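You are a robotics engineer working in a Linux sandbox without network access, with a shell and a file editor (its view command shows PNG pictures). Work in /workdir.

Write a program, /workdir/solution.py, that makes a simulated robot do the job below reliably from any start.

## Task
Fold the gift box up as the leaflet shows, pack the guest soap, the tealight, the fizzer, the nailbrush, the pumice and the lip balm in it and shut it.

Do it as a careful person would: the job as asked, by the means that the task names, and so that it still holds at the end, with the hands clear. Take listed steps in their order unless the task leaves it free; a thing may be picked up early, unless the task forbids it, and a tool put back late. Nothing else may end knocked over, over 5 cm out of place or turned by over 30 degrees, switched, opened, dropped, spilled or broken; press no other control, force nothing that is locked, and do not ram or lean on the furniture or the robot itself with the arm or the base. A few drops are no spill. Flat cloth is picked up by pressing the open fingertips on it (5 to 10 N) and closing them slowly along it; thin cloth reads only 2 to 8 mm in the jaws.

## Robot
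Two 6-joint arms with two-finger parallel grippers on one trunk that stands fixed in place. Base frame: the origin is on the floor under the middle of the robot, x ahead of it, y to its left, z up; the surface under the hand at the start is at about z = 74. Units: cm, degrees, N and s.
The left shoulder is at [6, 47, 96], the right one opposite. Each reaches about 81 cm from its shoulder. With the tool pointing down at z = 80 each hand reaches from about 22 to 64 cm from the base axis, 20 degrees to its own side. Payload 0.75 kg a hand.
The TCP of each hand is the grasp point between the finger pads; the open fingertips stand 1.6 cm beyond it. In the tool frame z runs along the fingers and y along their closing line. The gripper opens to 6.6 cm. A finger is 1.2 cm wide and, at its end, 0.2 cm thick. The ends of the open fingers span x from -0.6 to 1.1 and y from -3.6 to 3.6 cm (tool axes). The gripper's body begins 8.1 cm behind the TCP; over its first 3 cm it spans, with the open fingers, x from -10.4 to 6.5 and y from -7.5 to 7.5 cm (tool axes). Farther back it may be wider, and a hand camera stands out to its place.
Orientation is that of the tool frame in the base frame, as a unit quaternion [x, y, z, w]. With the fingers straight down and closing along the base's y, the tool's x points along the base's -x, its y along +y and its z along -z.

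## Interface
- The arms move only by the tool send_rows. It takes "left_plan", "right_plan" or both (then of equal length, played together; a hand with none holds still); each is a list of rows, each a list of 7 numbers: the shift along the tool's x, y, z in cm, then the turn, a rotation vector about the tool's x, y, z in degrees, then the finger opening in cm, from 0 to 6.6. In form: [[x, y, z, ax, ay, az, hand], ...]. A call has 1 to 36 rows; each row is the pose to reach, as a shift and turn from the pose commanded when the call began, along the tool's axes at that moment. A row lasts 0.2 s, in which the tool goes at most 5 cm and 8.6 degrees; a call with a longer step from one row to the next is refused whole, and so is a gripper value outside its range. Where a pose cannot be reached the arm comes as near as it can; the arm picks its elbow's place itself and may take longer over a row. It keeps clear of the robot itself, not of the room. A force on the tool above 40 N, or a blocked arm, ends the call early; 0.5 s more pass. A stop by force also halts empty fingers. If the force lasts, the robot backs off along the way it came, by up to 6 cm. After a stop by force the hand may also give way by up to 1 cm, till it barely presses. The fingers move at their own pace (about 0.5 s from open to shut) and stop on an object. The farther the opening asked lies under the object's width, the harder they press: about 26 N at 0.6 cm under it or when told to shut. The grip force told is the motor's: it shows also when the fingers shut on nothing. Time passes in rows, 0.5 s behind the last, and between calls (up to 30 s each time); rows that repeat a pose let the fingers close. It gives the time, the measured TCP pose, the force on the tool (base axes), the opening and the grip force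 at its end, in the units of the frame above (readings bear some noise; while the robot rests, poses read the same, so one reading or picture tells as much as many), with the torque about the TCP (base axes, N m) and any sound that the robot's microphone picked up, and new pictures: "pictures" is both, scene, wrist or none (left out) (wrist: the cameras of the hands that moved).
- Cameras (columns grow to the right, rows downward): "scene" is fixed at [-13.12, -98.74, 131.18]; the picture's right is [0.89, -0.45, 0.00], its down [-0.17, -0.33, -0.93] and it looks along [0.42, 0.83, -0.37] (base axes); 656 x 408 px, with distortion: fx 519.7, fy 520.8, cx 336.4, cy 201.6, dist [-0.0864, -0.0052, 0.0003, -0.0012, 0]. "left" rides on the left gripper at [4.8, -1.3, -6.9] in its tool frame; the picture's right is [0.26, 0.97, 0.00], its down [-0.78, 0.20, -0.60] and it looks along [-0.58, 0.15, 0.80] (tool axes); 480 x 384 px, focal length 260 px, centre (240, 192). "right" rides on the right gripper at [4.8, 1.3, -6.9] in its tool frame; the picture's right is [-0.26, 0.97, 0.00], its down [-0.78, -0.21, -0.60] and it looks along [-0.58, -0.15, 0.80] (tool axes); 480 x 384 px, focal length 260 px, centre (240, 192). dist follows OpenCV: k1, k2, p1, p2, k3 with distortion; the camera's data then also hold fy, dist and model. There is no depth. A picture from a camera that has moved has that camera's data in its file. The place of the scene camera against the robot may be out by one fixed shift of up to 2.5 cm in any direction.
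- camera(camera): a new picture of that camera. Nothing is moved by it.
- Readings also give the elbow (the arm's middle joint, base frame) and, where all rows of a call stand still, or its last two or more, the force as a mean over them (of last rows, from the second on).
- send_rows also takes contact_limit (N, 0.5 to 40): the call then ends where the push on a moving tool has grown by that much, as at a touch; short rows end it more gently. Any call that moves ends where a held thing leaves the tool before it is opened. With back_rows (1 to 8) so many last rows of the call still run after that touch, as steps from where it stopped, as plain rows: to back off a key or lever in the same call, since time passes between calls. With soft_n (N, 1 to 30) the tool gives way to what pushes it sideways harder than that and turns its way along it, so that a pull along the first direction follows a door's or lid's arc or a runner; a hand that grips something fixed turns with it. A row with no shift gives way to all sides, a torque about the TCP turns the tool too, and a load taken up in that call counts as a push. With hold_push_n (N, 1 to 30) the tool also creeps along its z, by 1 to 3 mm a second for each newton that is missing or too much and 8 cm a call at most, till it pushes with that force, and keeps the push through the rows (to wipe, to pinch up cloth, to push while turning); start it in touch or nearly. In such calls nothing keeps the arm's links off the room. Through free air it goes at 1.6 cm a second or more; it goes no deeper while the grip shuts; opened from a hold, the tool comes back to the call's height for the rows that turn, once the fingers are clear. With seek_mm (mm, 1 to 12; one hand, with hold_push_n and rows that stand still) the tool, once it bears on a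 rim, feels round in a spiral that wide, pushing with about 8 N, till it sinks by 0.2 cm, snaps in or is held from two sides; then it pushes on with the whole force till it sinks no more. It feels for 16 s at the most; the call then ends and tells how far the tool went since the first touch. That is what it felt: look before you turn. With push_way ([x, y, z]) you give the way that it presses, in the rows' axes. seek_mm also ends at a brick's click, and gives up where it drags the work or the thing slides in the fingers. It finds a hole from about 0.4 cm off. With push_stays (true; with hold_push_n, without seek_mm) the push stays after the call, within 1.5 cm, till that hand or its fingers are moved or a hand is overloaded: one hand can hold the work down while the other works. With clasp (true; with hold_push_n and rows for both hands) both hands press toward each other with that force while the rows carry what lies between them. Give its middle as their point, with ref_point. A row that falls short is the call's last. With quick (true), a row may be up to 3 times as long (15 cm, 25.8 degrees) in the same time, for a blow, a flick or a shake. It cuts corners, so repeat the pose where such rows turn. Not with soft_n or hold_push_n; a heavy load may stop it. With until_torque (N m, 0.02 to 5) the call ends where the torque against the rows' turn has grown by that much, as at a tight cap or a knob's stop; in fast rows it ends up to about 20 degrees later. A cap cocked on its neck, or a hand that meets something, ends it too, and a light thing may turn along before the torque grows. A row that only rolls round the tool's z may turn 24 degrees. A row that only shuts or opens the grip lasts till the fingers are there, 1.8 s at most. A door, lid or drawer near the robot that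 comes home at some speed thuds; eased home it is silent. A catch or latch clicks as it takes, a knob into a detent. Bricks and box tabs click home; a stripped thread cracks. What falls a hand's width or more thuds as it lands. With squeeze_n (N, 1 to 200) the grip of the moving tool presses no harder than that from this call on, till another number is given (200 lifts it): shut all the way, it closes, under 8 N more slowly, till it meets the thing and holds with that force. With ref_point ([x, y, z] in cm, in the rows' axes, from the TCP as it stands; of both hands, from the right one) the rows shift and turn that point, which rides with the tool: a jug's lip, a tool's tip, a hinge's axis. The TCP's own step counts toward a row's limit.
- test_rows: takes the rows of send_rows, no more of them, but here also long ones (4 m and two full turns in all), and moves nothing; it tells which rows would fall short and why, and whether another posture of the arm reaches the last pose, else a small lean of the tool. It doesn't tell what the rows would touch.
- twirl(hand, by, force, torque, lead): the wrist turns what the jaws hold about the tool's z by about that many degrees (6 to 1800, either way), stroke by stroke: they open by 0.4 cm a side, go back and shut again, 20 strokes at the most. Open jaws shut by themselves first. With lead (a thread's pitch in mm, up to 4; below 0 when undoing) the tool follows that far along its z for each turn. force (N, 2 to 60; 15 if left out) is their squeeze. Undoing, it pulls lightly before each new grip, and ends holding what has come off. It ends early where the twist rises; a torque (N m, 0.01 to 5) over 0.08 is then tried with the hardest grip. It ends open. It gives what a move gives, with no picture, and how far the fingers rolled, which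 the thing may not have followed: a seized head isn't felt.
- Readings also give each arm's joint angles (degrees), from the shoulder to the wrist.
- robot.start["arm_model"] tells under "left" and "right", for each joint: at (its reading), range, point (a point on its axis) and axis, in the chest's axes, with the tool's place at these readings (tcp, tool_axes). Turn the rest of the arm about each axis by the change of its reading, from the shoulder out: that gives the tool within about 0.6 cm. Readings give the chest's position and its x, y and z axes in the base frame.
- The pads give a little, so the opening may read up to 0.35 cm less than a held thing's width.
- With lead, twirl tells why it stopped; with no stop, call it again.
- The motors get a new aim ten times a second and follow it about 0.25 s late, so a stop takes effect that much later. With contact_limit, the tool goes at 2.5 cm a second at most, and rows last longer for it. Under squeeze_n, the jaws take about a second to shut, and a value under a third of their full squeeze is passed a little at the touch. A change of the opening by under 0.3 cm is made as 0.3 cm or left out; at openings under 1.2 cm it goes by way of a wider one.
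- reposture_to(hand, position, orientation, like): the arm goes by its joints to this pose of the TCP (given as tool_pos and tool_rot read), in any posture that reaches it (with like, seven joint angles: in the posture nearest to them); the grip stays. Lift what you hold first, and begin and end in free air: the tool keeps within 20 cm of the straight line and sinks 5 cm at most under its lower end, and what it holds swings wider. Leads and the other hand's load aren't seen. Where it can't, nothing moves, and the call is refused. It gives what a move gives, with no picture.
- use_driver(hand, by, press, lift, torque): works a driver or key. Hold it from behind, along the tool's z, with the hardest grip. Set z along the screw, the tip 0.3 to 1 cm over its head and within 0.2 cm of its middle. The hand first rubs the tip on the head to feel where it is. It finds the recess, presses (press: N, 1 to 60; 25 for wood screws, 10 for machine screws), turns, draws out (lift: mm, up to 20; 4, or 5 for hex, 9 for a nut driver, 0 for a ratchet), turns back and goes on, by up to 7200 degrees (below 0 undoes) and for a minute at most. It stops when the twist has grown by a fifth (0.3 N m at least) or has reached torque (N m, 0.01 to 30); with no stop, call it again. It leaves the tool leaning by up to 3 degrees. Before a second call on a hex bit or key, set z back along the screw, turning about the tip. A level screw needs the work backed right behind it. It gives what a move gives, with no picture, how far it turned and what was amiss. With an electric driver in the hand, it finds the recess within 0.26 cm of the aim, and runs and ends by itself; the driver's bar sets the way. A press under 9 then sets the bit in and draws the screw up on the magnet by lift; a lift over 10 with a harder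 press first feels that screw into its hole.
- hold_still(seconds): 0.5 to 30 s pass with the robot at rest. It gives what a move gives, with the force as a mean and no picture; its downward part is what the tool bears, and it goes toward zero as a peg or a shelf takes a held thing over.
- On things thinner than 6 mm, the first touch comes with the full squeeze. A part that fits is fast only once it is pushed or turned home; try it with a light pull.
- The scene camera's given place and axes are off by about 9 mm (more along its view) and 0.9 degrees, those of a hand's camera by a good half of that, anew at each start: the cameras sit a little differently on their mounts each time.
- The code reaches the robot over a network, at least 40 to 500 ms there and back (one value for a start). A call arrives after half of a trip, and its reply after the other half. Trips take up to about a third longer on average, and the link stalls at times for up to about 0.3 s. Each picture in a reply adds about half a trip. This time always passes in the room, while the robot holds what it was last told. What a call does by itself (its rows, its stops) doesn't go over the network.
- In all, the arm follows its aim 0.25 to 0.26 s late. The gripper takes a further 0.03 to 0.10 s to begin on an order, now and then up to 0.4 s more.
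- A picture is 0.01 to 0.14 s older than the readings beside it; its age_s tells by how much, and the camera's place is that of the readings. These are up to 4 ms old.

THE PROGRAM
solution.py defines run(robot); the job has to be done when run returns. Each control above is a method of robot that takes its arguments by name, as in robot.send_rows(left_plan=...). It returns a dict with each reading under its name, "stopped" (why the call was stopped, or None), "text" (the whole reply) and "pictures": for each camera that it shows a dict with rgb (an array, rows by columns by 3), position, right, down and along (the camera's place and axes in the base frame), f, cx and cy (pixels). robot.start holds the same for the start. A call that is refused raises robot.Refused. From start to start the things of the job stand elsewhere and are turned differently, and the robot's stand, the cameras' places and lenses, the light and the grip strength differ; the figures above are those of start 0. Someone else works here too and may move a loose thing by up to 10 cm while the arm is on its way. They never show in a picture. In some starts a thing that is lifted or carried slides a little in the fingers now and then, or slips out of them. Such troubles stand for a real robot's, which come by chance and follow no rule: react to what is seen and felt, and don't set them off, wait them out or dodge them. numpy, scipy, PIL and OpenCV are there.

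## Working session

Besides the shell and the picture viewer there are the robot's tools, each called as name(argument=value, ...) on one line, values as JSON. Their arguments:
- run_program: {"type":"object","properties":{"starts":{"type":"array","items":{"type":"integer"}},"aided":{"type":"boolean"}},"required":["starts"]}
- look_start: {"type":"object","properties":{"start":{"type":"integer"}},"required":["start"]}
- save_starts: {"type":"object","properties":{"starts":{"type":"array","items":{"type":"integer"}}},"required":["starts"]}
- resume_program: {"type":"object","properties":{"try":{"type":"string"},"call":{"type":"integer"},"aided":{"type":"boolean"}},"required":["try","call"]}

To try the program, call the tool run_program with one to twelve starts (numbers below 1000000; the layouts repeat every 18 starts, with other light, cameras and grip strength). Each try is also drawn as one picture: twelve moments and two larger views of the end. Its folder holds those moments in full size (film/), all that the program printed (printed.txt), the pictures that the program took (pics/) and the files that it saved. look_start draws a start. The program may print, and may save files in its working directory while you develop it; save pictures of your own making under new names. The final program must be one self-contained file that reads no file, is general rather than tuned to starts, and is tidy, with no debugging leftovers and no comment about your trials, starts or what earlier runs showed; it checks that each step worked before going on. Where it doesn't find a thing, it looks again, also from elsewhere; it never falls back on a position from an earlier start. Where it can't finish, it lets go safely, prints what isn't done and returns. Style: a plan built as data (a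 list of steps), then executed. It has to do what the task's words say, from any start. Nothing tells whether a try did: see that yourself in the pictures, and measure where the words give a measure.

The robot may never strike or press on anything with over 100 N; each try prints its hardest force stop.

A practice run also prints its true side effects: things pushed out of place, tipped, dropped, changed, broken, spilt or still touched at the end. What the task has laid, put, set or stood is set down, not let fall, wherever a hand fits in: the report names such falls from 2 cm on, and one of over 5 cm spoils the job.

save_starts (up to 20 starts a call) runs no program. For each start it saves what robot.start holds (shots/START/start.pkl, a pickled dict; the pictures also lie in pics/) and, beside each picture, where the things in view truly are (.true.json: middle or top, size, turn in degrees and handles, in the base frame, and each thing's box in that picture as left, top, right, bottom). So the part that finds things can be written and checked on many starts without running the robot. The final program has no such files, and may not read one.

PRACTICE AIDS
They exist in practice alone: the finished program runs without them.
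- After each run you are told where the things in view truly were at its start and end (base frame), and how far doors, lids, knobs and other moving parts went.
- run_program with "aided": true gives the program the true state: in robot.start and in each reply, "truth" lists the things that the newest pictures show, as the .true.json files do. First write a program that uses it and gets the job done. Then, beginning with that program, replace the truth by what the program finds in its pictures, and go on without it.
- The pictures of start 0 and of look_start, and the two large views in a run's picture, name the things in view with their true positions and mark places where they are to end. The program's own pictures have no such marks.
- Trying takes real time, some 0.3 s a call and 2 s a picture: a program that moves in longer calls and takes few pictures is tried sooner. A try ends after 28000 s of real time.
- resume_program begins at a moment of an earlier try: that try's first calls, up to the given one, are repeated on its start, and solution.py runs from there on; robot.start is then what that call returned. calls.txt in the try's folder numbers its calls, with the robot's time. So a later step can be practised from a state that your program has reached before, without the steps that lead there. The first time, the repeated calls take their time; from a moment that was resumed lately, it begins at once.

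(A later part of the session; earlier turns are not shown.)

```bash
cd /workdir && ls && wc -l src/*.py && cat src/a_geom.py src/b_arm.py
```

```text
dev
exp
pics
runs
shots
solution.py
src
src_055
src_056
src_old
start0
v
    98 src/a_geom.py
   131 src/b_arm.py
   124 src/c_hands.py
   165 src/d_box.py
   153 src/e_view.py
   163 src/f_track.py
   159 src/g_survey.py
   181 src/g_table.py
   105 src/h_stroke.py
   250 src/i_folds.py
   354 src/j_work.py
   459 src/k_steps.py
    66 src/l_plan.py
  2408 total
from contextlib import suppress
from functools import cache, cached_property
from itertools import product, zip_longest
from typing import Callable, NamedTuple

import numpy as np
import cv2
from scipy.ndimage import map_coordinates, median_filter
from scipy.spatial.distance import cdist
from scipy.spatial.transform import Rotation

TABLE = 74.0
UP = np.array([0.0, 0.0, 1.0])


class Failed(Exception):
    """A step could not be done."""


# ---------------------------------------------------------------- geometry

def vec(*parts):
    return np.array(parts, float)


def unit(v):
    v = np.asarray(v, float)
    return v / np.linalg.norm(v)


def cos(angle):
    return np.cos(np.radians(angle))


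def sin(angle):
    return np.sin(np.radians(angle))


def heading(v):
    return float(np.degrees(np.arctan2(v[1], v[0])))


def wrap(angle):
    return (angle + 180.0) % 360.0 - 180.0


def rot_x(a):
    c, s = cos(a), sin(a)
    return np.array([[1, 0, 0], [0, c, -s], [0, s, c]])


def rot_y(a):
    c, s = cos(a), sin(a)
    return np.array([[c, 0, s], [0, 1, 0], [-s, 0, c]])


def rot_z(a):
    c, s = cos(a), sin(a)
    return np.array([[c, -s, 0], [s, c, 0], [0, 0, 1]])


def turn(v):
    """The matrix of a rotation vector in degrees."""
    x, y, z = v
    angle = (x * x + y * y + z * z) ** 0.5
    if angle < 1e-9:
        return np.eye(3)
    k = np.array([[0, -z, y], [z, 0, -x], [-y, x, 0]]) / angle
    return np.eye(3) + sin(angle) * k + (1 - cos(angle)) * (k @ k)


def turn_vector(rot):
    return Rotation.from_matrix(rot).as_rotvec(degrees=True)


def tool_axes(along, back):
    """The tool's axes from the way its fingers point and the side that its camera is on."""
    z = unit(along)
    x = unit(back - z * (back @ z))
    return np.column_stack([x, np.cross(z, x), z])


def leaning(azimuth, lean, roll):
    """Fingers that point down but for a lean toward an azimuth; at no roll the camera is under them."""
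    return rot_z(azimuth) @ rot_y(180 - lean) @ rot_z(roll)


def solve(residuals, guess, mean, spread, noise, reach, rounds=3):
    """Gauss-Newton with a prior, in which residuals beyond reach count less. Gives values and covariance."""
    x = np.array(guess, float)
    for _ in range(rounds):
        r = residuals(x)
        jac = np.column_stack([(residuals(x + step) - r) / 1e-3 for step in np.diag(spread * 1e-3)])
        weight = 1 / (1 + (r / reach) ** 2) / noise ** 2
        normal = jac.T @ (jac * weight[:, None]) + np.eye(len(x))
        x = x - spread * np.linalg.solve(normal, jac.T @ (weight * r) + (x - mean) / spread)
    return x, np.linalg.inv(normal) * np.outer(spread, spread)


# ---------------------------------------------------------------- the arms

UPPER_ARM = vec(6, 0, 30)
FOREARM = 30.0
WRIST_TO_TCP = 20.0
TIP = vec(0.4, 0, 1.6)
WIDE_OPEN = 6.6
JOINT_RANGE = np.array([[-170, 170], [-100, 68], [19, 172], [-168, 168], [10, 120], [-168, 168]])
JOINT_FRICTION = vec(0.27, 0.74, 0.48, 0.25, 0.13, 0.35)
JOINT_SAG = vec(0, 1.6, 0.53, 0.48, 0.3, 0)
JOINT_GIVE = vec(0.85, 0.25, 0.15, 0.5, 0.25, 1.0)
# Joint offsets, shift and tilt of the shoulder, shift and turn of the camera on its mount.
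CALIBRATION_SPREAD = vec(1.5, 1.5, 1.5, 4, 3, 4, 0.8, 0.8, 0.8, 0.5, 0.5, 0.5, 0.5, 0.6, 0.4, 0.4, 0.4)


class Arm:
    """An arm's kinematics, its calibration and what it was last told. Poses are those of the fingertips."""

    def __init__(self, name, reply):
        self.name = name
        self.sign = 1 if name == "right" else -1
        self.shoulder = vec(6, -47 * self.sign, 96)
        self.calibration = np.zeros(len(CALIBRATION_SPREAD))
        self.opening = WIDE_OPEN
        self.steady = False
        self.read(reply)
        self.take_up()

    def read(self, reply):
        self.joints = np.array(reply[self.name + "_joint angles"], float)[[0, 1, 3, 4, 5, 6]]
        self.gap = float(reply[self.name + "_opening"])
        self.force = np.array(reply[self.name + "_wrist_force"], float)

    def take_up(self):
        """Go on from the readings, where the command is not known."""
        self.aim = self.joints.copy()
        self.drag = np.zeros(6)
        self.command = self.nominal(self.joints - self.sag(self.joints))[:2]
        self.known = False

    def nominal(self, q):
        """TCP, tool axes, elbow and wrist of the ideal arm."""
        upper = rot_z(self.sign * q[0]) @ rot_y(q[1])
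        elbow = self.shoulder + upper @ UPPER_ARM
        fore = upper @ rot_y(q[2])
        wrist = elbow + FOREARM * fore[:, 2]
        rot = fore @ rot_z(self.sign * q[3]) @ rot_y(q[4]) @ rot_z(self.sign * q[5])
        return wrist + WRIST_TO_TCP * rot[:, 2], rot, elbow, wrist

    def pose(self, q=None, calibration=None):
        """Where the fingertips truly are at these readings."""
        c = self.calibration if calibration is None else calibration
        tcp, rot, _, _ = self.nominal((self.joints if q is None else q) + c[:6])
        tilt = turn((c[9], c[10], 0))
        return self.shoulder + c[6:9] + tilt @ (tcp + rot @ TIP - self.shoulder), tilt @ rot

    @property
    def goal(self):
        return self.pose(self.aim)

    def mount(self, calibration=None):
        """The camera's place and axes, from the fingertips."""
        c = self.calibration if calibration is None else calibration
        s = self.sign
        axes = np.array([[-0.2565 * s, -0.775, -0.5775], [0.9665, -0.2058 * s, -0.1531 * s], [0, -0.5975, 0.8019]])
        return vec(4.8, 1.3 * s, -6.9) - TIP + c[11:14], turn(c[14:17]) @ axes

    def camera(self, q, calibration=None):
        tip, rot = self.pose(q, calibration)
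        place, axes = self.mount(calibration)
        return tip + rot @ place, rot @ axes

    def reach(self, tips, rots):
        """The readings at which the fingertips have these poses, and how far inside its range each lies."""
        c = self.calibration
        tilt = turn((c[9], c[10], 0))
        rots = tilt.T @ np.asarray(rots)
        wrist = (np.asarray(tips) - self.shoulder - c[6:9]) @ tilt - rots @ (TIP + WRIST_TO_TCP * UP)
        upper = np.linalg.norm(UPPER_ARM)
        crank = np.arctan2(UPPER_ARM[0], UPPER_ARM[2])
        stretch = (np.sum(wrist ** 2, -1) - upper ** 2 - FOREARM ** 2) / (2 * upper * FOREARM)
        bend = np.arccos(np.clip(stretch, -1, 1))
        azimuth = np.arctan2(wrist[..., 1], wrist[..., 0])
        rise = (np.arctan2(np.hypot(wrist[..., 0], wrist[..., 1]), wrist[..., 2])
                - np.arctan2(FOREARM * np.sin(bend), upper + FOREARM * np.cos(bend)))
        ca, sa, cp, sp = np.cos(azimuth), np.sin(azimuth), np.cos(rise + bend), np.sin(rise + bend)
        fore = np.stack([np.stack([ca * cp, sa * cp, -sp], -1), np.stack([-sa, ca, 0 * ca], -1),
                         np.stack([ca * sp, sa * sp, cp], -1)], -2)
        m = fore @ rots
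        q = np.degrees(np.stack([self.sign * azimuth, rise - crank, bend + crank,
                                 self.sign * np.arctan2(m[..., 1, 2], m[..., 0, 2]),
                                 np.arccos(np.clip(m[..., 2, 2], -1, 1)),
                                 self.sign * np.arctan2(m[..., 2, 1], -m[..., 2, 0])], -1)) - c[:6]
        margin = np.minimum(q - JOINT_RANGE[:, 0], JOINT_RANGE[:, 1] - q).min(-1)
        return q, margin - 100 * np.maximum(stretch - 1, 0)

    def sag(self, q):
        """How far the weight of the arm turns each joint past its command."""
        _, rot, elbow, wrist = self.nominal(q)
        base = rot_z(self.sign * q[0])
        fore = base @ rot_y(q[1] + q[2])
        hand = 9 * rot[:, 2]

        def moment(axis, lever):
            return lever[0] * axis[1] - lever[1] * axis[0]

        beyond_elbow = 1.3 * (wrist - elbow) + 0.9 * hand
        return JOINT_SAG * vec(0, moment(base[:, 1], 2.1 * (elbow - self.shoulder) + beyond_elbow) / 100,
                               moment(base[:, 1], beyond_elbow) / 50,
                               self.sign * moment(fore[:, 2], hand) / 9,
                               moment((fore @ rot_z(self.sign * q[3]))[:, 1], hand) / 9, 0)

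    def pressing(self, tip, rot, force):
        """The pose to aim at so that the soft arm bears on what it touches here with this force."""
        q = self.reach(tip, rot)[0]
        return self.pose(q + self.give(q) @ force)

    def give(self, q):
        """How far each joint yields to a newton along each axis at the fingertips."""
        levers = np.array([self.pose(q + step)[0] for step in 0.01 * np.eye(6)]) - self.pose(q)[0]
        return JOINT_GIVE[:, None] * levers / np.radians(0.01) / 100

    def order(self, q):
        """Aim at these readings: the command makes up for sag and for friction the way each joint turns."""
        if not self.steady:
            self.drag = np.clip(self.drag + (q - self.aim) / (0.3 * JOINT_FRICTION), -1, 1)
        self.aim = q
        self.command = self.nominal(q - self.sag(q) + JOINT_FRICTION * self.drag)[:2]
        return self.command
```

```bash
cd /workdir && cat src/c_hands.py src/d_box.py
```

```text
HAND_CORNERS = np.array([(x, y, z) for x, y in ((-10.8, 2.5), (-10.8, -2.5), (6.1, 2.5), (6.1, -2.5), (-2, 7.5), (2, 7.5),
                                                (-2, -7.5), (2, -7.5)) for z in (-9.7, -13)] + [(0, 3.5, 0), (0, -3.5, 0)])


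def between(a, b, count):
    """Poses from just after a up to b, along a straight line."""
    spin = turn_vector(a[1].T @ b[1])
    return [(a[0] + (b[0] - a[0]) * t, a[1] @ turn(spin * t)) for t in np.arange(1, count + 1) / count]


class Hands:
    """Plays paths of both arms as rows and keeps the last reply."""

    def __init__(self, robot):
        self.robot = robot
        self.reply = robot.start
        self.clicks = 0
        self.left, self.right = self.arms = [Arm(name, robot.start) for name in ("left", "right")]

    def other(self, arm):
        return self.left if arm is self.right else self.right

    def take(self, reply):
        self.reply = reply
        self.clicks += reply["text"].count("click")
        for arm in self.arms:
            arm.read(reply)

    def anchor(self, arm):
        """Make the arm's command known by giving it outright; the hand has to be in free air."""
        if arm.known:
            return
        tcp, rot = arm.order(arm.aim)
        like = np.insert(arm.aim, 2, 0)
        self.take(self.robot.reposture_to(hand=arm.name, position=tcp.tolist(), like=like.tolist(),
                                          orientation=Rotation.from_matrix(rot).as_quat().tolist()))
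        arm.known = True

    def line(self, arm, poses, speed, start=None):
        """Rows (readings, opening) through poses (tip, axes[, opening]) at a speed in cm a second."""
        rows = []
        last, opening = (arm.goal, arm.opening) if start is None else (arm.pose(start[0]), start[1])
        for pose in poses:
            count = int(np.ceil(max(np.linalg.norm(pose[0] - last[0]) / min(0.2 * speed, 2.5),
                                    np.linalg.norm(turn_vector(last[1].T @ pose[1])) / 5, 1) - 1e-6))
            steps = between(last, pose, count)
            q, margin = arm.reach([s[0] for s in steps], [s[1] for s in steps])
            if margin.min() < -4:
                raise Failed("the %s arm can't reach %s" % (arm.name, np.round(pose[0], 1)))
            openings = np.linspace(opening, pose[2] if len(pose) > 2 else opening, count + 1)[1:]
            rows += zip(q, openings)
            last, opening = pose, openings[-1]
        return rows

    def swing(self, arm, q, opening, start=None, above=TABLE + 7):
        """Rows that take the joints evenly to these readings, with the shoulder raised to stay above a height."""
        begin = arm.aim if start is None else start[0]

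        def lowest(joints):
            tip, rot = arm.pose(joints)
            return tip[2] + (HAND_CORNERS @ rot[2]).min()

        def course(t, lift):
            return begin + (q - begin) * t - vec(0, lift * np.sin(np.pi * t), 0, 0, 0, 0)

        times = np.linspace(0, 1, 9)
        above = min(above, lowest(begin), lowest(q)) - 0.1
        lift = next((k for k in range(0, 30, 2) if all(lowest(course(t, k)) > above for t in times)), 30)
        poses = [arm.nominal(course(t, lift))[:2] for t in times]
        pace = max(max(np.linalg.norm(b[0] - a[0]) / 4.5, np.linalg.norm(turn_vector(a[1].T @ b[1])) / 13)
                   for a, b in zip(poses, poses[1:]))
        count = int(np.ceil(max(8 * pace, np.abs(q - begin).max() / 14, 1)))
        return [(course(t, lift), opening) for t in np.arange(1, count + 1) / count]

    def follow(self, arm, course, opening):
        """Rows along a course of joint readings, as few as the pace allows."""
        poses = [arm.nominal(q)[:2] for q in course]
        pace = max(max(np.linalg.norm(b[0] - a[0]) / 4.5, np.linalg.norm(turn_vector(a[1].T @ b[1])) / 13)
                   for a, b in zip(poses, poses[1:]))
        count = int(np.ceil(max((len(course) - 1) * pace, np.abs(course[-1] - course[0]).max() / 14, 1)))
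        times, known = np.arange(1, count + 1) / count, np.linspace(0, 1, len(course))
        return [(np.array([np.interp(t, known, joint) for joint in np.transpose(course)]), opening) for t in times]

    def play(self, plans, rest=0, **options):
        """Play the rows of one or both arms together; rest adds still rows. Says whether all were played."""
        plans = {arm: rows for arm, rows in plans.items() if rows}
        if not plans:
            return True
        length = max(map(len, plans.values())) + rest
        plans = {arm: rows + rows[-1:] * (length - len(rows)) for arm, rows in plans.items()}
        pictures = options.pop("pictures", None)
        for first in range(0, length, 36):
            call = dict(options)
            if pictures and first + 36 >= length:
                call["pictures"] = pictures
            for arm, rows in plans.items():
                last = tcp, rot = arm.command
                call[arm.name + "_plan"] = plan = []
                for q, opening in rows[first:first + 36]:
                    now = arm.order(q)
                    if (np.linalg.norm(now[0] - last[0]) > 4.9
                            or np.linalg.norm(turn_vector(last[1].T @ now[1])) > 8.4):
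                        call["quick"] = True
                    plan.append([*map(float, rot.T @ (now[0] - tcp)), *map(float, turn_vector(rot.T @ now[1])),
                                 float(np.clip(opening, 0, WIDE_OPEN))])
                    last, arm.opening = now, opening
            self.take(self.robot.send_rows(**call))
            if self.reply["stopped"] or "out of reach" in self.reply["text"]:
                for arm in self.arms if self.reply["stopped"] else plans:
                    arm.take_up()
                return False
        return True

    def move(self, arm, poses, speed=8.0, **options):
        return self.play({arm: self.line(arm, poses, speed)}, **options)

    def view(self, arm):
        """What the arm's camera sees now."""
        picture = self.reply.get("pictures", {}).get(arm.name)
        if picture is None:
            picture = self.robot.camera(camera=arm.name)["pictures"][arm.name]
        return View(picture, arm)



# ---------------------------------------------------------------- the box

CARD = 0.3


class Panel:
    """A piece of the flat blank in the box's own axes, x across the box and y toward the lid.
    The first two corners are the ends of the crease that joins it to its parent."""

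    def __init__(self, parent, *corners):
        self.parent = parent
        self.corners = np.array([(x, y, CARD / 2) for x, y in corners])
        self.crease = self.corners[:2].mean(0)
        along = np.abs(unit(self.corners[1] - self.corners[0]))
        out = unit((self.corners[2] - self.crease) * (1 - along))
        self.axes = np.column_stack([out, along, UP])
        self.length, self.half, _ = ((self.corners - self.crease) @ self.axes).max(0)

    def edges(self):
        """The ends of each edge and the way out of the panel there."""
        for a, b in zip(self.corners, np.roll(self.corners, -1, 0)):
            normal = unit(np.cross(b - a, UP))
            yield a, b, normal * np.sign(normal @ (a - self.corners.mean(0)))


def whole(parent, *corners):
    """A panel across the box's middle, from its corners on one side."""
    first, *others = corners
    return Panel(parent, (-first[0], first[1]), *corners, *((-x, y) for x, y in reversed(others)))


def pair(name, parent, *corners):
    """A panel on each side of the box, from its corners on the right."""
    return {side + " " + name: Panel(parent.replace("its", side), *((sign * x, y) for x, y in corners))
            for side, sign in (("right", 1), ("left", -1))}


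PANELS = {"base": whole(None, (9.15, -7.4), (9.15, 7.42)),
          "front wall": whole("base", (9.15, -7.4), (9.15, -12.11)),
          "wall top": whole("front wall", (8.82, -12.11), (8.8, -12.77)),
          "inner wall": whole("wall top", (8.8, -12.77), (8.64, -17.4)),
          **pair("tab", "inner wall", (3.4, -17.4), (6.4, -17.4), (6.4, -17.7), (3.4, -17.7)),
          **pair("side", "base", (9.15, -7.07), (9.15, 7.07), (13.89, 7.07), (13.89, -7.07)),
          **pair("front ear", "its side", (9.35, -7.07), (13.7, -7.07), (13.7, -11), (12.8, -12.99), (9.35, -12.99)),
          **pair("back ear", "its side", (9.35, 7.07), (13.7, 7.07), (13.7, 10.4), (12.7, 12.35), (9.35, 12.35)),
          "back wall": whole("base", (9.15, 7.42), (9.15, 12.11)),
          "lid": whole("back wall", (8.72, 12.11), (8.72, 25.9)),
          **pair("wing", "lid", (8.72, 12.4), (8.72, 25.22), (12.62, 23.62), (12.62, 16.85), (11.65, 15.03),
                 (10.68, 13.72), (9.6, 12.87)),
          "flap": whole("lid", (8.2, 25.9), (7.12, 29.8))}


def family(panel):
    """A panel and all that hang on it."""
    return [panel] + [name for child in PANELS if PANELS[child].parent == panel for name in family(child)]


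def rolled(wall, fold):
    """The angles of the front's three creases, when its inner half is folded so far over."""
    top = min(max(fold / 2, fold - 14), 90)
    return {"front wall": wall, "wall top": top, "inner wall": fold - top}


class Box:
    """Where the box lies (x, y and turn) and how far each crease is bent."""

    def __init__(self, place, angles=None):
        self.place = np.array(place, float)
        self.angles = dict.fromkeys(PANELS, 0.0) | (angles or {})
        self.carried = {"base": (vec(place[0], place[1], TABLE), rot_z(place[2]))}

    def bent(self, angles):
        return Box(self.place, self.angles | angles)

    def at(self, place):
        return Box(place, self.angles)

    def point(self, x, y, z=0.0):
        return self.carried["base"][0] + self.way(x, y, z)

    def way(self, x, y, z=0.0):
        return self.carried["base"][1] @ (x, y, z)

    def carry(self, name):
        """The shift and turn that take a panel's points on the flat blank to where they are now."""
        if name not in self.carried:
            panel = PANELS[name]
            shift, rot = self.carry(panel.parent)
            bend = turn(self.angles[name] * vec(panel.axes[1, 0], -panel.axes[0, 0], 0))
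            self.carried[name] = shift + rot @ (panel.crease - bend @ panel.crease), rot @ bend
        return self.carried[name]

    def frame(self, name):
        """The middle of a panel's crease, and its axes: out from the crease, along it, and off its inner face."""
        shift, rot = self.carry(name)
        return shift + rot @ PANELS[name].crease, rot @ PANELS[name].axes

    def on(self, name, out, along=0.0, off=0.0):
        crease, axes = self.frame(name)
        return crease + axes @ (out, along, off)

    def corners(self, name):
        shift, rot = self.carry(name)
        return shift + PANELS[name].corners @ rot.T

    def blocks(self, without=()):
        """The panels as blocks: middle, axes and half size."""
        return [(self.on(name, panel.length / 2), self.frame(name)[1], vec(panel.length / 2, panel.half, CARD / 2))
                for name, panel in PANELS.items() if name not in without and "tab" not in name]


# ---------------------------------------------------------------- the hands' shape and what is in their way

ROBOT_BODY = [(vec(0, 0, 76), np.eye(3), vec(19.7, 70, 9)), (vec(0, 0, 100), np.eye(3), vec(12, 35, 40))]


def finger_points(opening):
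    """Points on the edges of the fingers, from the middle of the fingertips, and the room that each wants."""
    points = [(x, side * (opening / 2 + y), -d, 0.09 * d - 0.12)
              for side in (1, -1) for d in (0, 0.6, 1.2, 1.9, 2.7, 3.6, 4.6, 5.7, 7)
              for x in (-0.47 - 0.35 * d, 0.47 + 0.21 * d) for y in (0, min(0.26 + 0.41 * d, 2.2))]
    return np.array(points)


def hand_balls(opening):
    """Balls that fill the hand: middle and radius. The first eight are the fingers."""
    fingers = [(-0.07 * d, side * (opening / 2 + 0.6 * r), -d, r) for d, r in ((1, 0.8), (3, 1.4), (5.5, 2), (8, 2.2))
               for side in (1, -1)]
    rail = [(-0.4, y, -11.2, 2.3) for y in (-5.6, -2.8, 0, 2.8, 5.6)]
    return np.array(fingers + rail + [(-8.4, 0, -11, 3), (-4.5, 0, -12.5, 2.5), (4.4, 0, -9.3, 2.6),
                                      (0, 0, -14.5, 3.7), (0, 0, -18, 3.5), (0, 0, -21.6, 3.5)])


def placed(shape, tips, rots):
    """A shape's points at one or many poses of the fingertips."""
    return np.asarray(tips)[..., None, :] + shape[:, :3] @ np.swapaxes(rots, -1, -2)


def distance(points, blocks):
    """How far each point is from the nearest block."""
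    flat = points.reshape(-1, 3)
    nearest = np.full(len(flat), np.inf)
    for middle, axes, half in blocks:
        x, y, z = np.abs(axes.T @ flat.T - (middle @ axes)[:, None]) - half[:, None]
        outside = np.sqrt(np.maximum(x, 0) ** 2 + np.maximum(y, 0) ** 2 + np.maximum(z, 0) ** 2)
        nearest = np.minimum(nearest, outside + np.minimum(np.maximum(np.maximum(x, y), z), 0))
    return nearest.reshape(points.shape[:-1])


def room(tips, rots, opening, blocks, for_fingers=None):
    """The room that the hand has at each pose: that of its fingers beyond what they want, and that of its body."""
    fingers, body = finger_points(opening), hand_balls(opening)[8:]
    points, balls = placed(fingers, tips, rots), placed(body, tips, rots)
    fine = np.minimum(distance(points, blocks if for_fingers is None else for_fingers), points[..., 2] - TABLE)
    rough = np.minimum(distance(balls, blocks + ROBOT_BODY), balls[..., 2] - TABLE)
    return (fine - fingers[:, 3]).min(-1), (rough - body[:, 3]).min(-1)


def apart(tips, rots, opening, other):
    """The gap between a hand at each pose and the other arm's hand as it stands."""
    mine, theirs = hand_balls(opening), hand_balls(other.opening)
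    gaps = cdist(placed(mine, tips, rots).reshape(-1, 3), placed(theirs, *other.pose())) - theirs[:, 3]
    return (gaps.min(1).reshape(len(tips), -1) - mine[:, 3]).min(1)
```

```bash
cd /workdir && cat src/h_stroke.py src/i_folds.py
```

```text
# ---------------------------------------------------------------- strokes: fingertip paths with forces

NONE = np.zeros(3)


class Touch(NamedTuple):
    """A fingertip's place on a path, the box as it is then, the force, the way into what is touched, the opening,
    the hand's turn from that of the stroke, and how far up the finger the card may bear."""
    point: np.ndarray
    box: Box
    force: np.ndarray = NONE
    into: np.ndarray = -UP
    opening: float = 0.0
    pitch: np.ndarray = np.eye(3)
    span: float = 0.0

    def harder(self, extra):
        return self._replace(force=self.force + extra * unit(self.force))


class Stroke(NamedTuple):
    """A path, the turns of the hand that may do it, the way its working finger faces (none if both work alike),
    the panels it works on, by how much the fingers may be short of room, and the range that each joint wants spare."""
    touches: list
    turns: np.ndarray
    facing: np.ndarray = UP
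    panels: tuple = ()
    slack: float = 1e-3
    spare: float = 28.0

    def pose(self, touch, turns):
        """The fingertips' pose at a touch, for one turn of the hand or many."""
        side = -np.sign(turns[..., 1] @ self.facing)[..., None]
        rots = touch.pitch @ turns
        x, y, z = np.moveaxis(touch.into @ rots, -1, 0)
        thick = np.maximum(y * side[..., 0], 0) if touch.opening > 0 else np.abs(y)
        flank = np.maximum(0.21 * x, -0.35 * x) + 0.41 * thick - z
        bulge = 0.47 * np.abs(x) + 0.26 * thick + touch.span * np.maximum(flank, 0)
        return touch.point - side * rots[..., 1] * touch.opening / 2 - touch.into * bulge[..., None], rots


def ramps(facing, tilts, yaws=(0,), spins=range(-50, 51, 5)):
    """Turns of the hand in which the inner face of a finger looks a level way, tilted up like a ramp."""
    down = [np.array([[0, s, 0], [s, 0, 0], [0, 0, -1]]) for s in (1, -1)]
    return np.array([rot_z(heading(facing) + yaw) @ rot_y(-tilt) @ rot_x(spin) @ hand
                     for tilt in tilts for yaw in yaws for spin in spins for hand in down])


def pointers(leans, toward=(1, 0), spread=180):
    """Turns of the hand in which the fingers lean toward a level way, give or take a spread."""
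    return np.array([leaning(heading(toward) + azimuth, lean, roll) for lean in leans
                     for azimuth in np.arange(-spread, spread + 1, 15) for roll in range(-180, 180, 20)])


def swept(stroke, turn_of_hand, arm=None):
    """The balls of a hand along a stroke; with an arm, where it is told to be as it presses."""
    balls = []
    for touch in stroke.touches:
        pose, shape = stroke.pose(touch, turn_of_hand), hand_balls(touch.opening)
        pose = arm.pressing(*pose, touch.force) if arm and touch.force.any() else pose
        balls.append(np.column_stack([placed(shape, *pose), shape[:, 3]]))
    return np.concatenate(balls)


def rank(arm, stroke, things):
    """The turns of the hand in which an arm can do a stroke, best first, with how good each is (0 to 1)."""
    turns, worth = stroke.turns, np.ones(len(stroke.turns))
    for touch in stroke.touches:
        worth = np.minimum(worth, arm.reach(*stroke.pose(touch, turns))[1] / (0.9 * stroke.spare) - 0.11)
    for touch in stroke.touches:
        turns, worth = turns[worth > 0], worth[worth > 0]
        fine, rough = room(*stroke.pose(touch, turns), touch.opening, touch.box.blocks() + things,
                           touch.box.blocks(stroke.panels) + things)
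        worth = np.minimum(worth, np.minimum((fine / stroke.slack + 1) / 2, rough / 2))
    turns, worth = turns[worth > 0], worth[worth > 0]
    order = np.argsort(-worth, kind="stable")
    return turns[order], worth[order]


def cast(arms, work, holds, things):
    """Share a stroke and one of some holds, the earlier the better, out between the arms.
    Gives the worth, the working arm, both hands' turns and the hold."""
    best = 0, None, None, None, None
    for arm, other in (arms, arms[::-1]):
        turns, worth = rank(arm, work, things)
        paths = {}
        for place, hold in enumerate(holds):
            liking = 0.8 ** place
            if not len(turns) or liking * worth[0] <= best[0]:
                break
            held, held_worth = rank(other, hold, things)
            shape = hand_balls(hold.touches[-1].opening)
            balls = placed(shape, *hold.pose(hold.touches[-1], held))
            for k in np.unique(np.geomspace(1, len(turns), 16).astype(int) - 1):
                if not len(held) or liking * worth[k] <= best[0]:
                    break
                if k not in paths:
                    paths[k] = np.concatenate([swept(work, turns[k]), swept(work, turns[k], arm) - (0, 0, 0, 1.5)])
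                gaps = (cdist(balls.reshape(-1, 3), paths[k][:, :3]) - paths[k][:, 3]).min(1).reshape(len(held), -1)
                both = liking * np.minimum(np.minimum(held_worth, worth[k]), (gaps - shape[:, 3]).min(1) / 3)
                if both.max() > best[0]:
                    best = both.max(), arm, turns[k], held[both.argmax()], hold
    return best


# ---------------------------------------------------------------- the strokes that fold the box

def torque(panel, angle, rest=0.0):
    """What a crease resists with at an angle, in N cm; up to where it was bent before, it is a spring."""
    rest = max(rest, 0.0)
    before = 13 + rest / 0.6
    return (PANELS[panel].half * np.interp(max(angle, before), (13, 90, 160), (3.2, 3.5, 5.6))
            * np.clip((angle - rest) / (before - rest), 0.05, 1))


def bearing(box, point, rise, force, states):
    """The touches of a hold: open fingers above a point shut and press on it, clear of the box in some states."""
    return [Touch(point + rise * UP, box, opening=WIDE_OPEN), Touch(point + rise * UP, box),
            *(Touch(point + 0.7 * UP, state) for state in (*states, box)),
            Touch(point, box, -5 * UP), Touch(point, box, -force * UP)]


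def holding(box, x, y, force, states=()):
    """Shut fingers that press the card to the table."""
    return Stroke(bearing(box, box.point(x, y, CARD), 8, force, states), pointers((20, 30, 38)))


def sliding(box, place):
    """Shut fingers press on the middle of the flat blank and draw it over the table."""
    end = box.at(place)
    begin, stop = box.point(0, 5, CARD), end.point(0, 5, CARD)
    pull = 2.5 * unit(stop - begin) - 7 * UP
    return Stroke([*bearing(box, begin, 8, 7, ())[:3], Touch(begin, box, -7 * UP),
                   Touch(begin, box, pull), Touch(stop, end, pull), Touch(stop, end, -7 * UP),
                   Touch(stop + 0.7 * UP, end), Touch(stop + 7 * UP, end)], pointers((20, 30, 38)))


def carrying(box, side, place):
    """The fingers take a standing side and lead the box over the table."""
    def at(share, opening, out=2.4):
        spin = share * wrap(place[2] - box.place[2])
        state = box.at((*(box.place + share * (place - box.place))[:2], box.place[2] + spin))
        return Touch(state.on(side, 2.4) + (out - 2.4) * UP, state, opening=opening, pitch=rot_z(spin))

    touches = [at(0, WIDE_OPEN, 9), at(0, 3, 8), at(0, 3), *(at(share, 0.01) for share in np.linspace(0, 1, 5)), at(1, 3), at(1, 3, 8)]
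    return Stroke(touches, ramps(box.way(1, 0), (0,), spins=range(-40, 41, 5)), NONE, (side,))


def prying(box, panel, along, hinge, push, overhang):
    """A finger slides up to a flat panel's edge, sinks its pad below it, pushes on it, lifts it and lets it down.
    Where the edge hangs over that of the table, the finger sinks without being pressed."""
    length, away = PANELS[panel].length, 1.3
    out = box.bent({hinge: 0, panel: 0}).frame(panel)[1][:, 0]
    edge = box.on(panel, length, along, -CARD / 2) * (1, 1, 0) + TABLE * UP
    lever = (edge - box.frame(hinge)[0]) @ out
    down, sink = (5, 5) if overhang else (2, 20)
    touches = [Touch(edge + away * out + 6 * UP, box), Touch(edge + away * out + UP, box),
               Touch(edge + away * out, box, -6 * UP), Touch(edge + 0.6 * out, box, -(down + 1) * UP - 4 * out),
               *(Touch(edge, box, -force * UP - push * out) for force in (down, sink, down))]
    for a in (4, 8, 12, 17, 24, 32):
        state = box.bent({hinge: box.angles[hinge] + a})
        point = edge + state.on(panel, length, along) - box.on(panel, length, along)
        touches.append(Touch(point, state, (torque(hinge, a) / lever + 4 - down - push * sin(a)) * UP - push * out,
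                             pitch=turn(min(1.5 * a, 15) * np.cross(UP, out))))
    touches += [touches[-1]._replace(force=NONE), Touch(point + (away + 1.2) * out, box),
                Touch(edge + (away + 0.2) * out + 2 * UP, box)]
    touches = [touch._replace(opening=WIDE_OPEN) for touch in touches]
    return Stroke(touches, ramps(-out, (5,)), -out, (panel,))


def bending(box, panel, along, angle):
    """A finger gets under a panel's raised edge, carries it up and over, and goes back."""
    length, begin = PANELS[panel].length, box.angles[panel]
    out = box.bent({panel: 0}).frame(panel)[1][:, 0]

    def at(a, share=1.0):
        state = box.bent({panel: a})
        normal = state.frame(panel)[1][:, 2]
        if a < 90:
            point = state.on(panel, length, along, -CARD / 2)
            return Touch(point - UP * min(1.5, point[2] - TABLE - 0.1), state, share * torque(panel, a, begin) / length * normal)
        return Touch(state.on(panel, length - 1.5, along, -CARD / 2), state,
                     share * torque(panel, a, begin) / (length - 1.2) * normal, normal)

    under = at(min(begin, 89), 0).point
    start = [Touch(under + 1.5 * out + 6 * UP, box), Touch(under + 1.5 * out, box), Touch(under, box, -5 * out)]
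    over = [at(a) for a in (30, 45, 60, 75) if a > begin + 5] + [at(a) for a in np.linspace(90, angle, 5)]
    back = [at(angle - 25, 0.5), at(angle - 50, 0.2), at(angle - 80, 0), at(angle - 100, 0)]
    back.append(back[-1]._replace(point=back[-1].point + 5 * UP))
    touches = [touch._replace(opening=WIDE_OPEN) for touch in start + over + back]
    return Stroke(touches, ramps(-out, (8, 14, 20, 28), (0, -12, 12)), -out, (panel,))


def sweeping(box, ear, angle):
    """Shut fingers push an ear round its upright crease, low and far out so that its side stays, and go back."""
    side, radius = PANELS[ear].parent, PANELS[ear].length - 1.3

    def at(a, away=0.0, push=1.0):
        state = box.bent({ear: a})
        crease, axes = state.frame(ear)
        point = crease + radius * axes[:, 0] - (CARD / 2 + away) * axes[:, 2]
        return Touch(point - 0.9 * UP, state, push * torque(ear, a, begin) / radius * axes[:, 2], axes[:, 2], span=1.8)

    begin = box.angles[ear]
    first, last = at(begin, 1.5, 0), at(angle - 85, 0.8, 0)
    touches = [at(a) for a in np.linspace(begin + 5, angle, 8)] + [at(angle - 25, 0, 0.5), at(angle - 50, 0, 0), last]
    touches = [first._replace(point=first.point + 6 * UP), first, *touches]
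    done = box.bent({ear: 90, side: 90})
    inward, end = done.frame(side)[1][:, 2], np.sign(PANELS[ear].crease[1]) * 6.3
    for along, off, force in ((1.7 * end, 2, 0), (end, 2, 0), (end, CARD / 2, 4), (end, 2, 0)):
        touches.append(Touch(done.on(side, 3.2, along, -off), done, force * inward, inward, span=1.8))
    touches.append(touches[-1]._replace(point=touches[-1].point + 5 * UP))
    return Stroke(touches, pointers((30, 38, 45), -box.bent({ear: 0}).frame(ear)[1][:, 0], 15), UP, (ear, side))


def rolling(box):
    """One finger raises the front wall and turns the inner wall over; with the other it pinches the two together."""
    out = box.way(0, -1)
    under, rest = box.point(0, -17.3, 0.3), box.angles["wall top"] + box.angles["inner wall"]

    def tilted(angle):
        return turn(angle * np.cross(UP, out))

    touches = [Touch(under + 1.5 * out + 6 * UP, box, pitch=tilted(40)), Touch(under + 1.5 * out, box, pitch=tilted(40)),
               Touch(under, box, -2 * out, pitch=tilted(40))]
    for wall, opening in ((25, 0), (40, 1.5), (55, 3.0), (72, 4.5)):
        now = box.bent(rolled(wall, 13))
        touches.append(Touch(now.on("inner wall", 4.63, 0, -CARD / 2) - 1.6 * UP, now,
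                             3.3 * now.frame("inner wall")[1][:, 2], -UP, opening, tilted(40)))
    for fold, tilt in ((30, 40), (50, 40), (70, 35), (90, 25), (110, 10), (128, 0), (143, 0)):
        now = box.bent(rolled(90, fold))
        lever = np.interp(fold, (30, 110, 143), (3.3, 3.4, 4.4))
        normal, point = now.frame("inner wall")[1][:, 2], now.on("inner wall", lever, 0, -CARD / 2)
        force = 24 / lever * normal * torque("inner wall", fold, rest) / torque("inner wall", fold)
        opening = ((box.point(0, -7.55) - point) @ out) / cos(tilt) + np.interp(fold, (30, 50, 110), (2, 1.2, 0))
        if fold > 90:
            force = force * UP - 5 * out
        touches.append(Touch(point, now, force, normal, opening, tilted(tilt)))
    for opening, press in ((3.3, 7), (2.5, 2), (1.8, 0), (1.2, 0)):
        touches.append(Touch(box.point(0, opening - 7.55, CARD), now, -press * UP - 4 * out, opening=opening))
    return Stroke(touches, ramps(out, (0,), spins=range(-30, 31, 5)), out, ("front wall", "wall top", "inner wall"))


def locking(box):
    """The fingers shut on the doubled front wall, take it higher up, push its tabs home and press on its top."""
    def at(z, opening, force=0.0):
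        return Touch(box.point(0, opening / 2 - 7.15, z), box, -force * UP, opening=opening)

    top = box.point(0, -6.85, 5.1)
    return [at(0.4, 0.01), at(0.4, 1.6), at(2.2, 1.6), at(2.2, 0.01), at(2, 0.01, 8), at(2, 0.01, 14), at(2, 0.01, 20),
            at(1.6, 0.01), at(1.6, 2.4), at(7.5, 2.4), Touch(top + 2 * UP, box), Touch(top, box, -8 * UP),
            Touch(top, box, -16 * UP), Touch(top + 5 * UP, box)]


def on_lid(box, wall, lid, reach, force, away=0.0, drag=0.0):
    """Shut fingers that press on the lid's outer face and drag it toward the front."""
    state = box.bent({"back wall": wall, "lid": lid})
    normal = state.frame("lid")[1][:, 2]
    return Touch(state.on("lid", reach, 0, -CARD / 2 - away), state, force * normal + box.way(0, -drag), normal)


def on_flap(box, lid, flap, force, away=0.0):
    """Shut fingers on the flap's outer face."""
    state = box.bent({"back wall": 90, "lid": lid, "flap": flap})
    normal = state.frame("flap")[1][:, 2]
    point = state.on("flap", 2.7, 0, -CARD / 2 - away)
    return Touch(np.maximum(point, (-np.inf, -np.inf, TABLE + 5.6)), state, force * normal, normal)


def under_lid(box, wall, lid, force, away=0.0):
    """Shut fingers with the lid's end on their back."""
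    state = box.bent({"back wall": wall, "lid": lid})
    point = state.on("lid", PANELS["lid"].length, 0, -CARD / 2) + box.way(0, away - 1, -2.3)
    return Touch(np.maximum(point, (-np.inf, -np.inf, TABLE + 0.1)), state, force * state.frame("lid")[1][:, 2])


def hoisting(box, wing):
    """The fingers take a wing and swing the lid up by it, so that the back wall's crease bends and not the lid's."""
    facing = box.way(1, 0)

    def at(wall, opening, out=2.2, force=0.0):
        state = box.bent({"back wall": wall, "lid": box.angles["lid"] + force})
        axes = state.frame("lid")[1]
        return Touch(state.on(wing, out, 1.2) - facing * opening / 2, state, force * (axes[:, 2] + axes[:, 0]), -UP, opening,
                     turn(0.5 * wall * facing))

    begin = box.angles["back wall"]
    touches = [at(begin, 3, 8), at(begin, 3), at(begin, 0.01)]
    touches += [at(wall, 0.01, force=2.5) for wall in np.linspace(begin + 8, 62, 6)]
    touches += [at(48, 0.01), at(32, 0.01), at(32, 3), at(32, 3, 8)]
    return Stroke(touches, ramps(facing, (0,), spins=range(-35, 36, 5)), facing, (wing,))


def uprighting(box):
    """The way up from where the lid rests: under its end and down its face, till the back wall stands."""
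    wall, lid = box.angles["back wall"], box.angles["lid"]
    first = under_lid(box, wall, lid, 0, 3.5) if wall + lid < 60 else on_lid(box, wall, lid, 11.5, 0, 2)
    touches = [first._replace(point=first.point + box.way(0, 2, 8)), first]
    touches += [under_lid(box, slope - lid - 4, lid + 4, 1.5) for slope in (40, 54) if slope > wall + lid + 4]
    touches += [on_lid(box, slope - lid - 6, lid + 6, reach, force)
                for slope, reach, force in ((68, 11.5, 2), (78, 9, 2.5), (86, 7, 3)) if slope > wall + lid + 6]
    return touches + [on_lid(box, 90, lid + 10, 5, 4), on_lid(box, 90, max(lid + 14, 25), 4.5, 6)]


def raising(box):
    """Shut fingers raise the lid till the back wall stands, and let it sink back."""
    touches = uprighting(box)
    touches += [on_lid(box, 75, 8, 7, 1), on_lid(box, 62, 6, 11.5, 0), under_lid(box, 42, 5, 0, 3)]
    touches.append(touches[-1]._replace(point=touches[-1].point + box.way(0, 2, 8)))
    return Stroke(touches, pointers((46, 52, 58), box.way(0, -1), 30), UP, ("lid", "flap"))


def steadying(box, x, force, states):
    """Shut fingers that press on the front wall's top from outside."""
    return Stroke(bearing(box, box.point(x, -7.25, 5.0), 5, force, states), pointers((38, 45, 52), box.way(0, 1), 45))


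def lowering(box):
    """Shut fingers push the lid from behind till the back wall stands and the lid is half way down."""
    wall, lid = box.angles["back wall"], box.angles["lid"]
    if lid < 25:
        return uprighting(box) + [on_lid(box, 90, angle, reach, force)
                                  for angle, reach, force in ((40, 4.5, 7), (50, 5.5, 6), (60, 6, 5))]
    first = on_lid(box, wall, lid, 5.5, 0, 2)
    return [first._replace(point=first.point + box.way(0, 2, 6)), first] + [
        on_lid(box, wall + share * (90 - wall), lid + share * max(60 - lid, 6), 5.5, 3, drag=5 * share)
        for share in np.linspace(0, 1, 5)]


def tucking(box, fold):
    """Touches on the lid and on its flap: the flap is folded back so far, and both go down till it is inside."""
    begin, rest = box.angles["lid"], min(box.angles["flap"], 75)
    states = [(begin, flap) for flap in np.linspace(rest, fold, 5)[1:]] + [(lid, fold) for lid in (66, 70, 73, 76, 79)]
    pairs = []
    for lid, flap in states:
        push = torque("flap", flap, rest) / 3.5
        pairs.append((on_lid(box, 90, max(lid, begin), 6, np.interp(lid, (60, 79), (7, 12)), drag=0.6 * push),
                      on_flap(box, max(lid, begin), flap, push)))
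    return pairs


def pressing_shut(box):
    return [on_lid(box, 90, 85, 6, 12), on_lid(box, 90, 92, 6, 20), on_lid(box, 90, 92, 6, 0, 6)]


def shutting(box):
    touches = lowering(box) + [touch for touch, _ in tucking(box, 115)[-3:]] + pressing_shut(box)
    return Stroke(touches, pointers((46, 52, 58), box.way(0, -1), 30), UP, ("lid", "flap", "back wall"))


def handling(box, point, turns, opening):
    """The fingers come down on both sides of a point of a floor."""
    return Stroke([Touch(point + rise * UP, box, opening=opening) for rise in (8.5, 3, 0.35)], turns, NONE, (), 0.5, 14)
```

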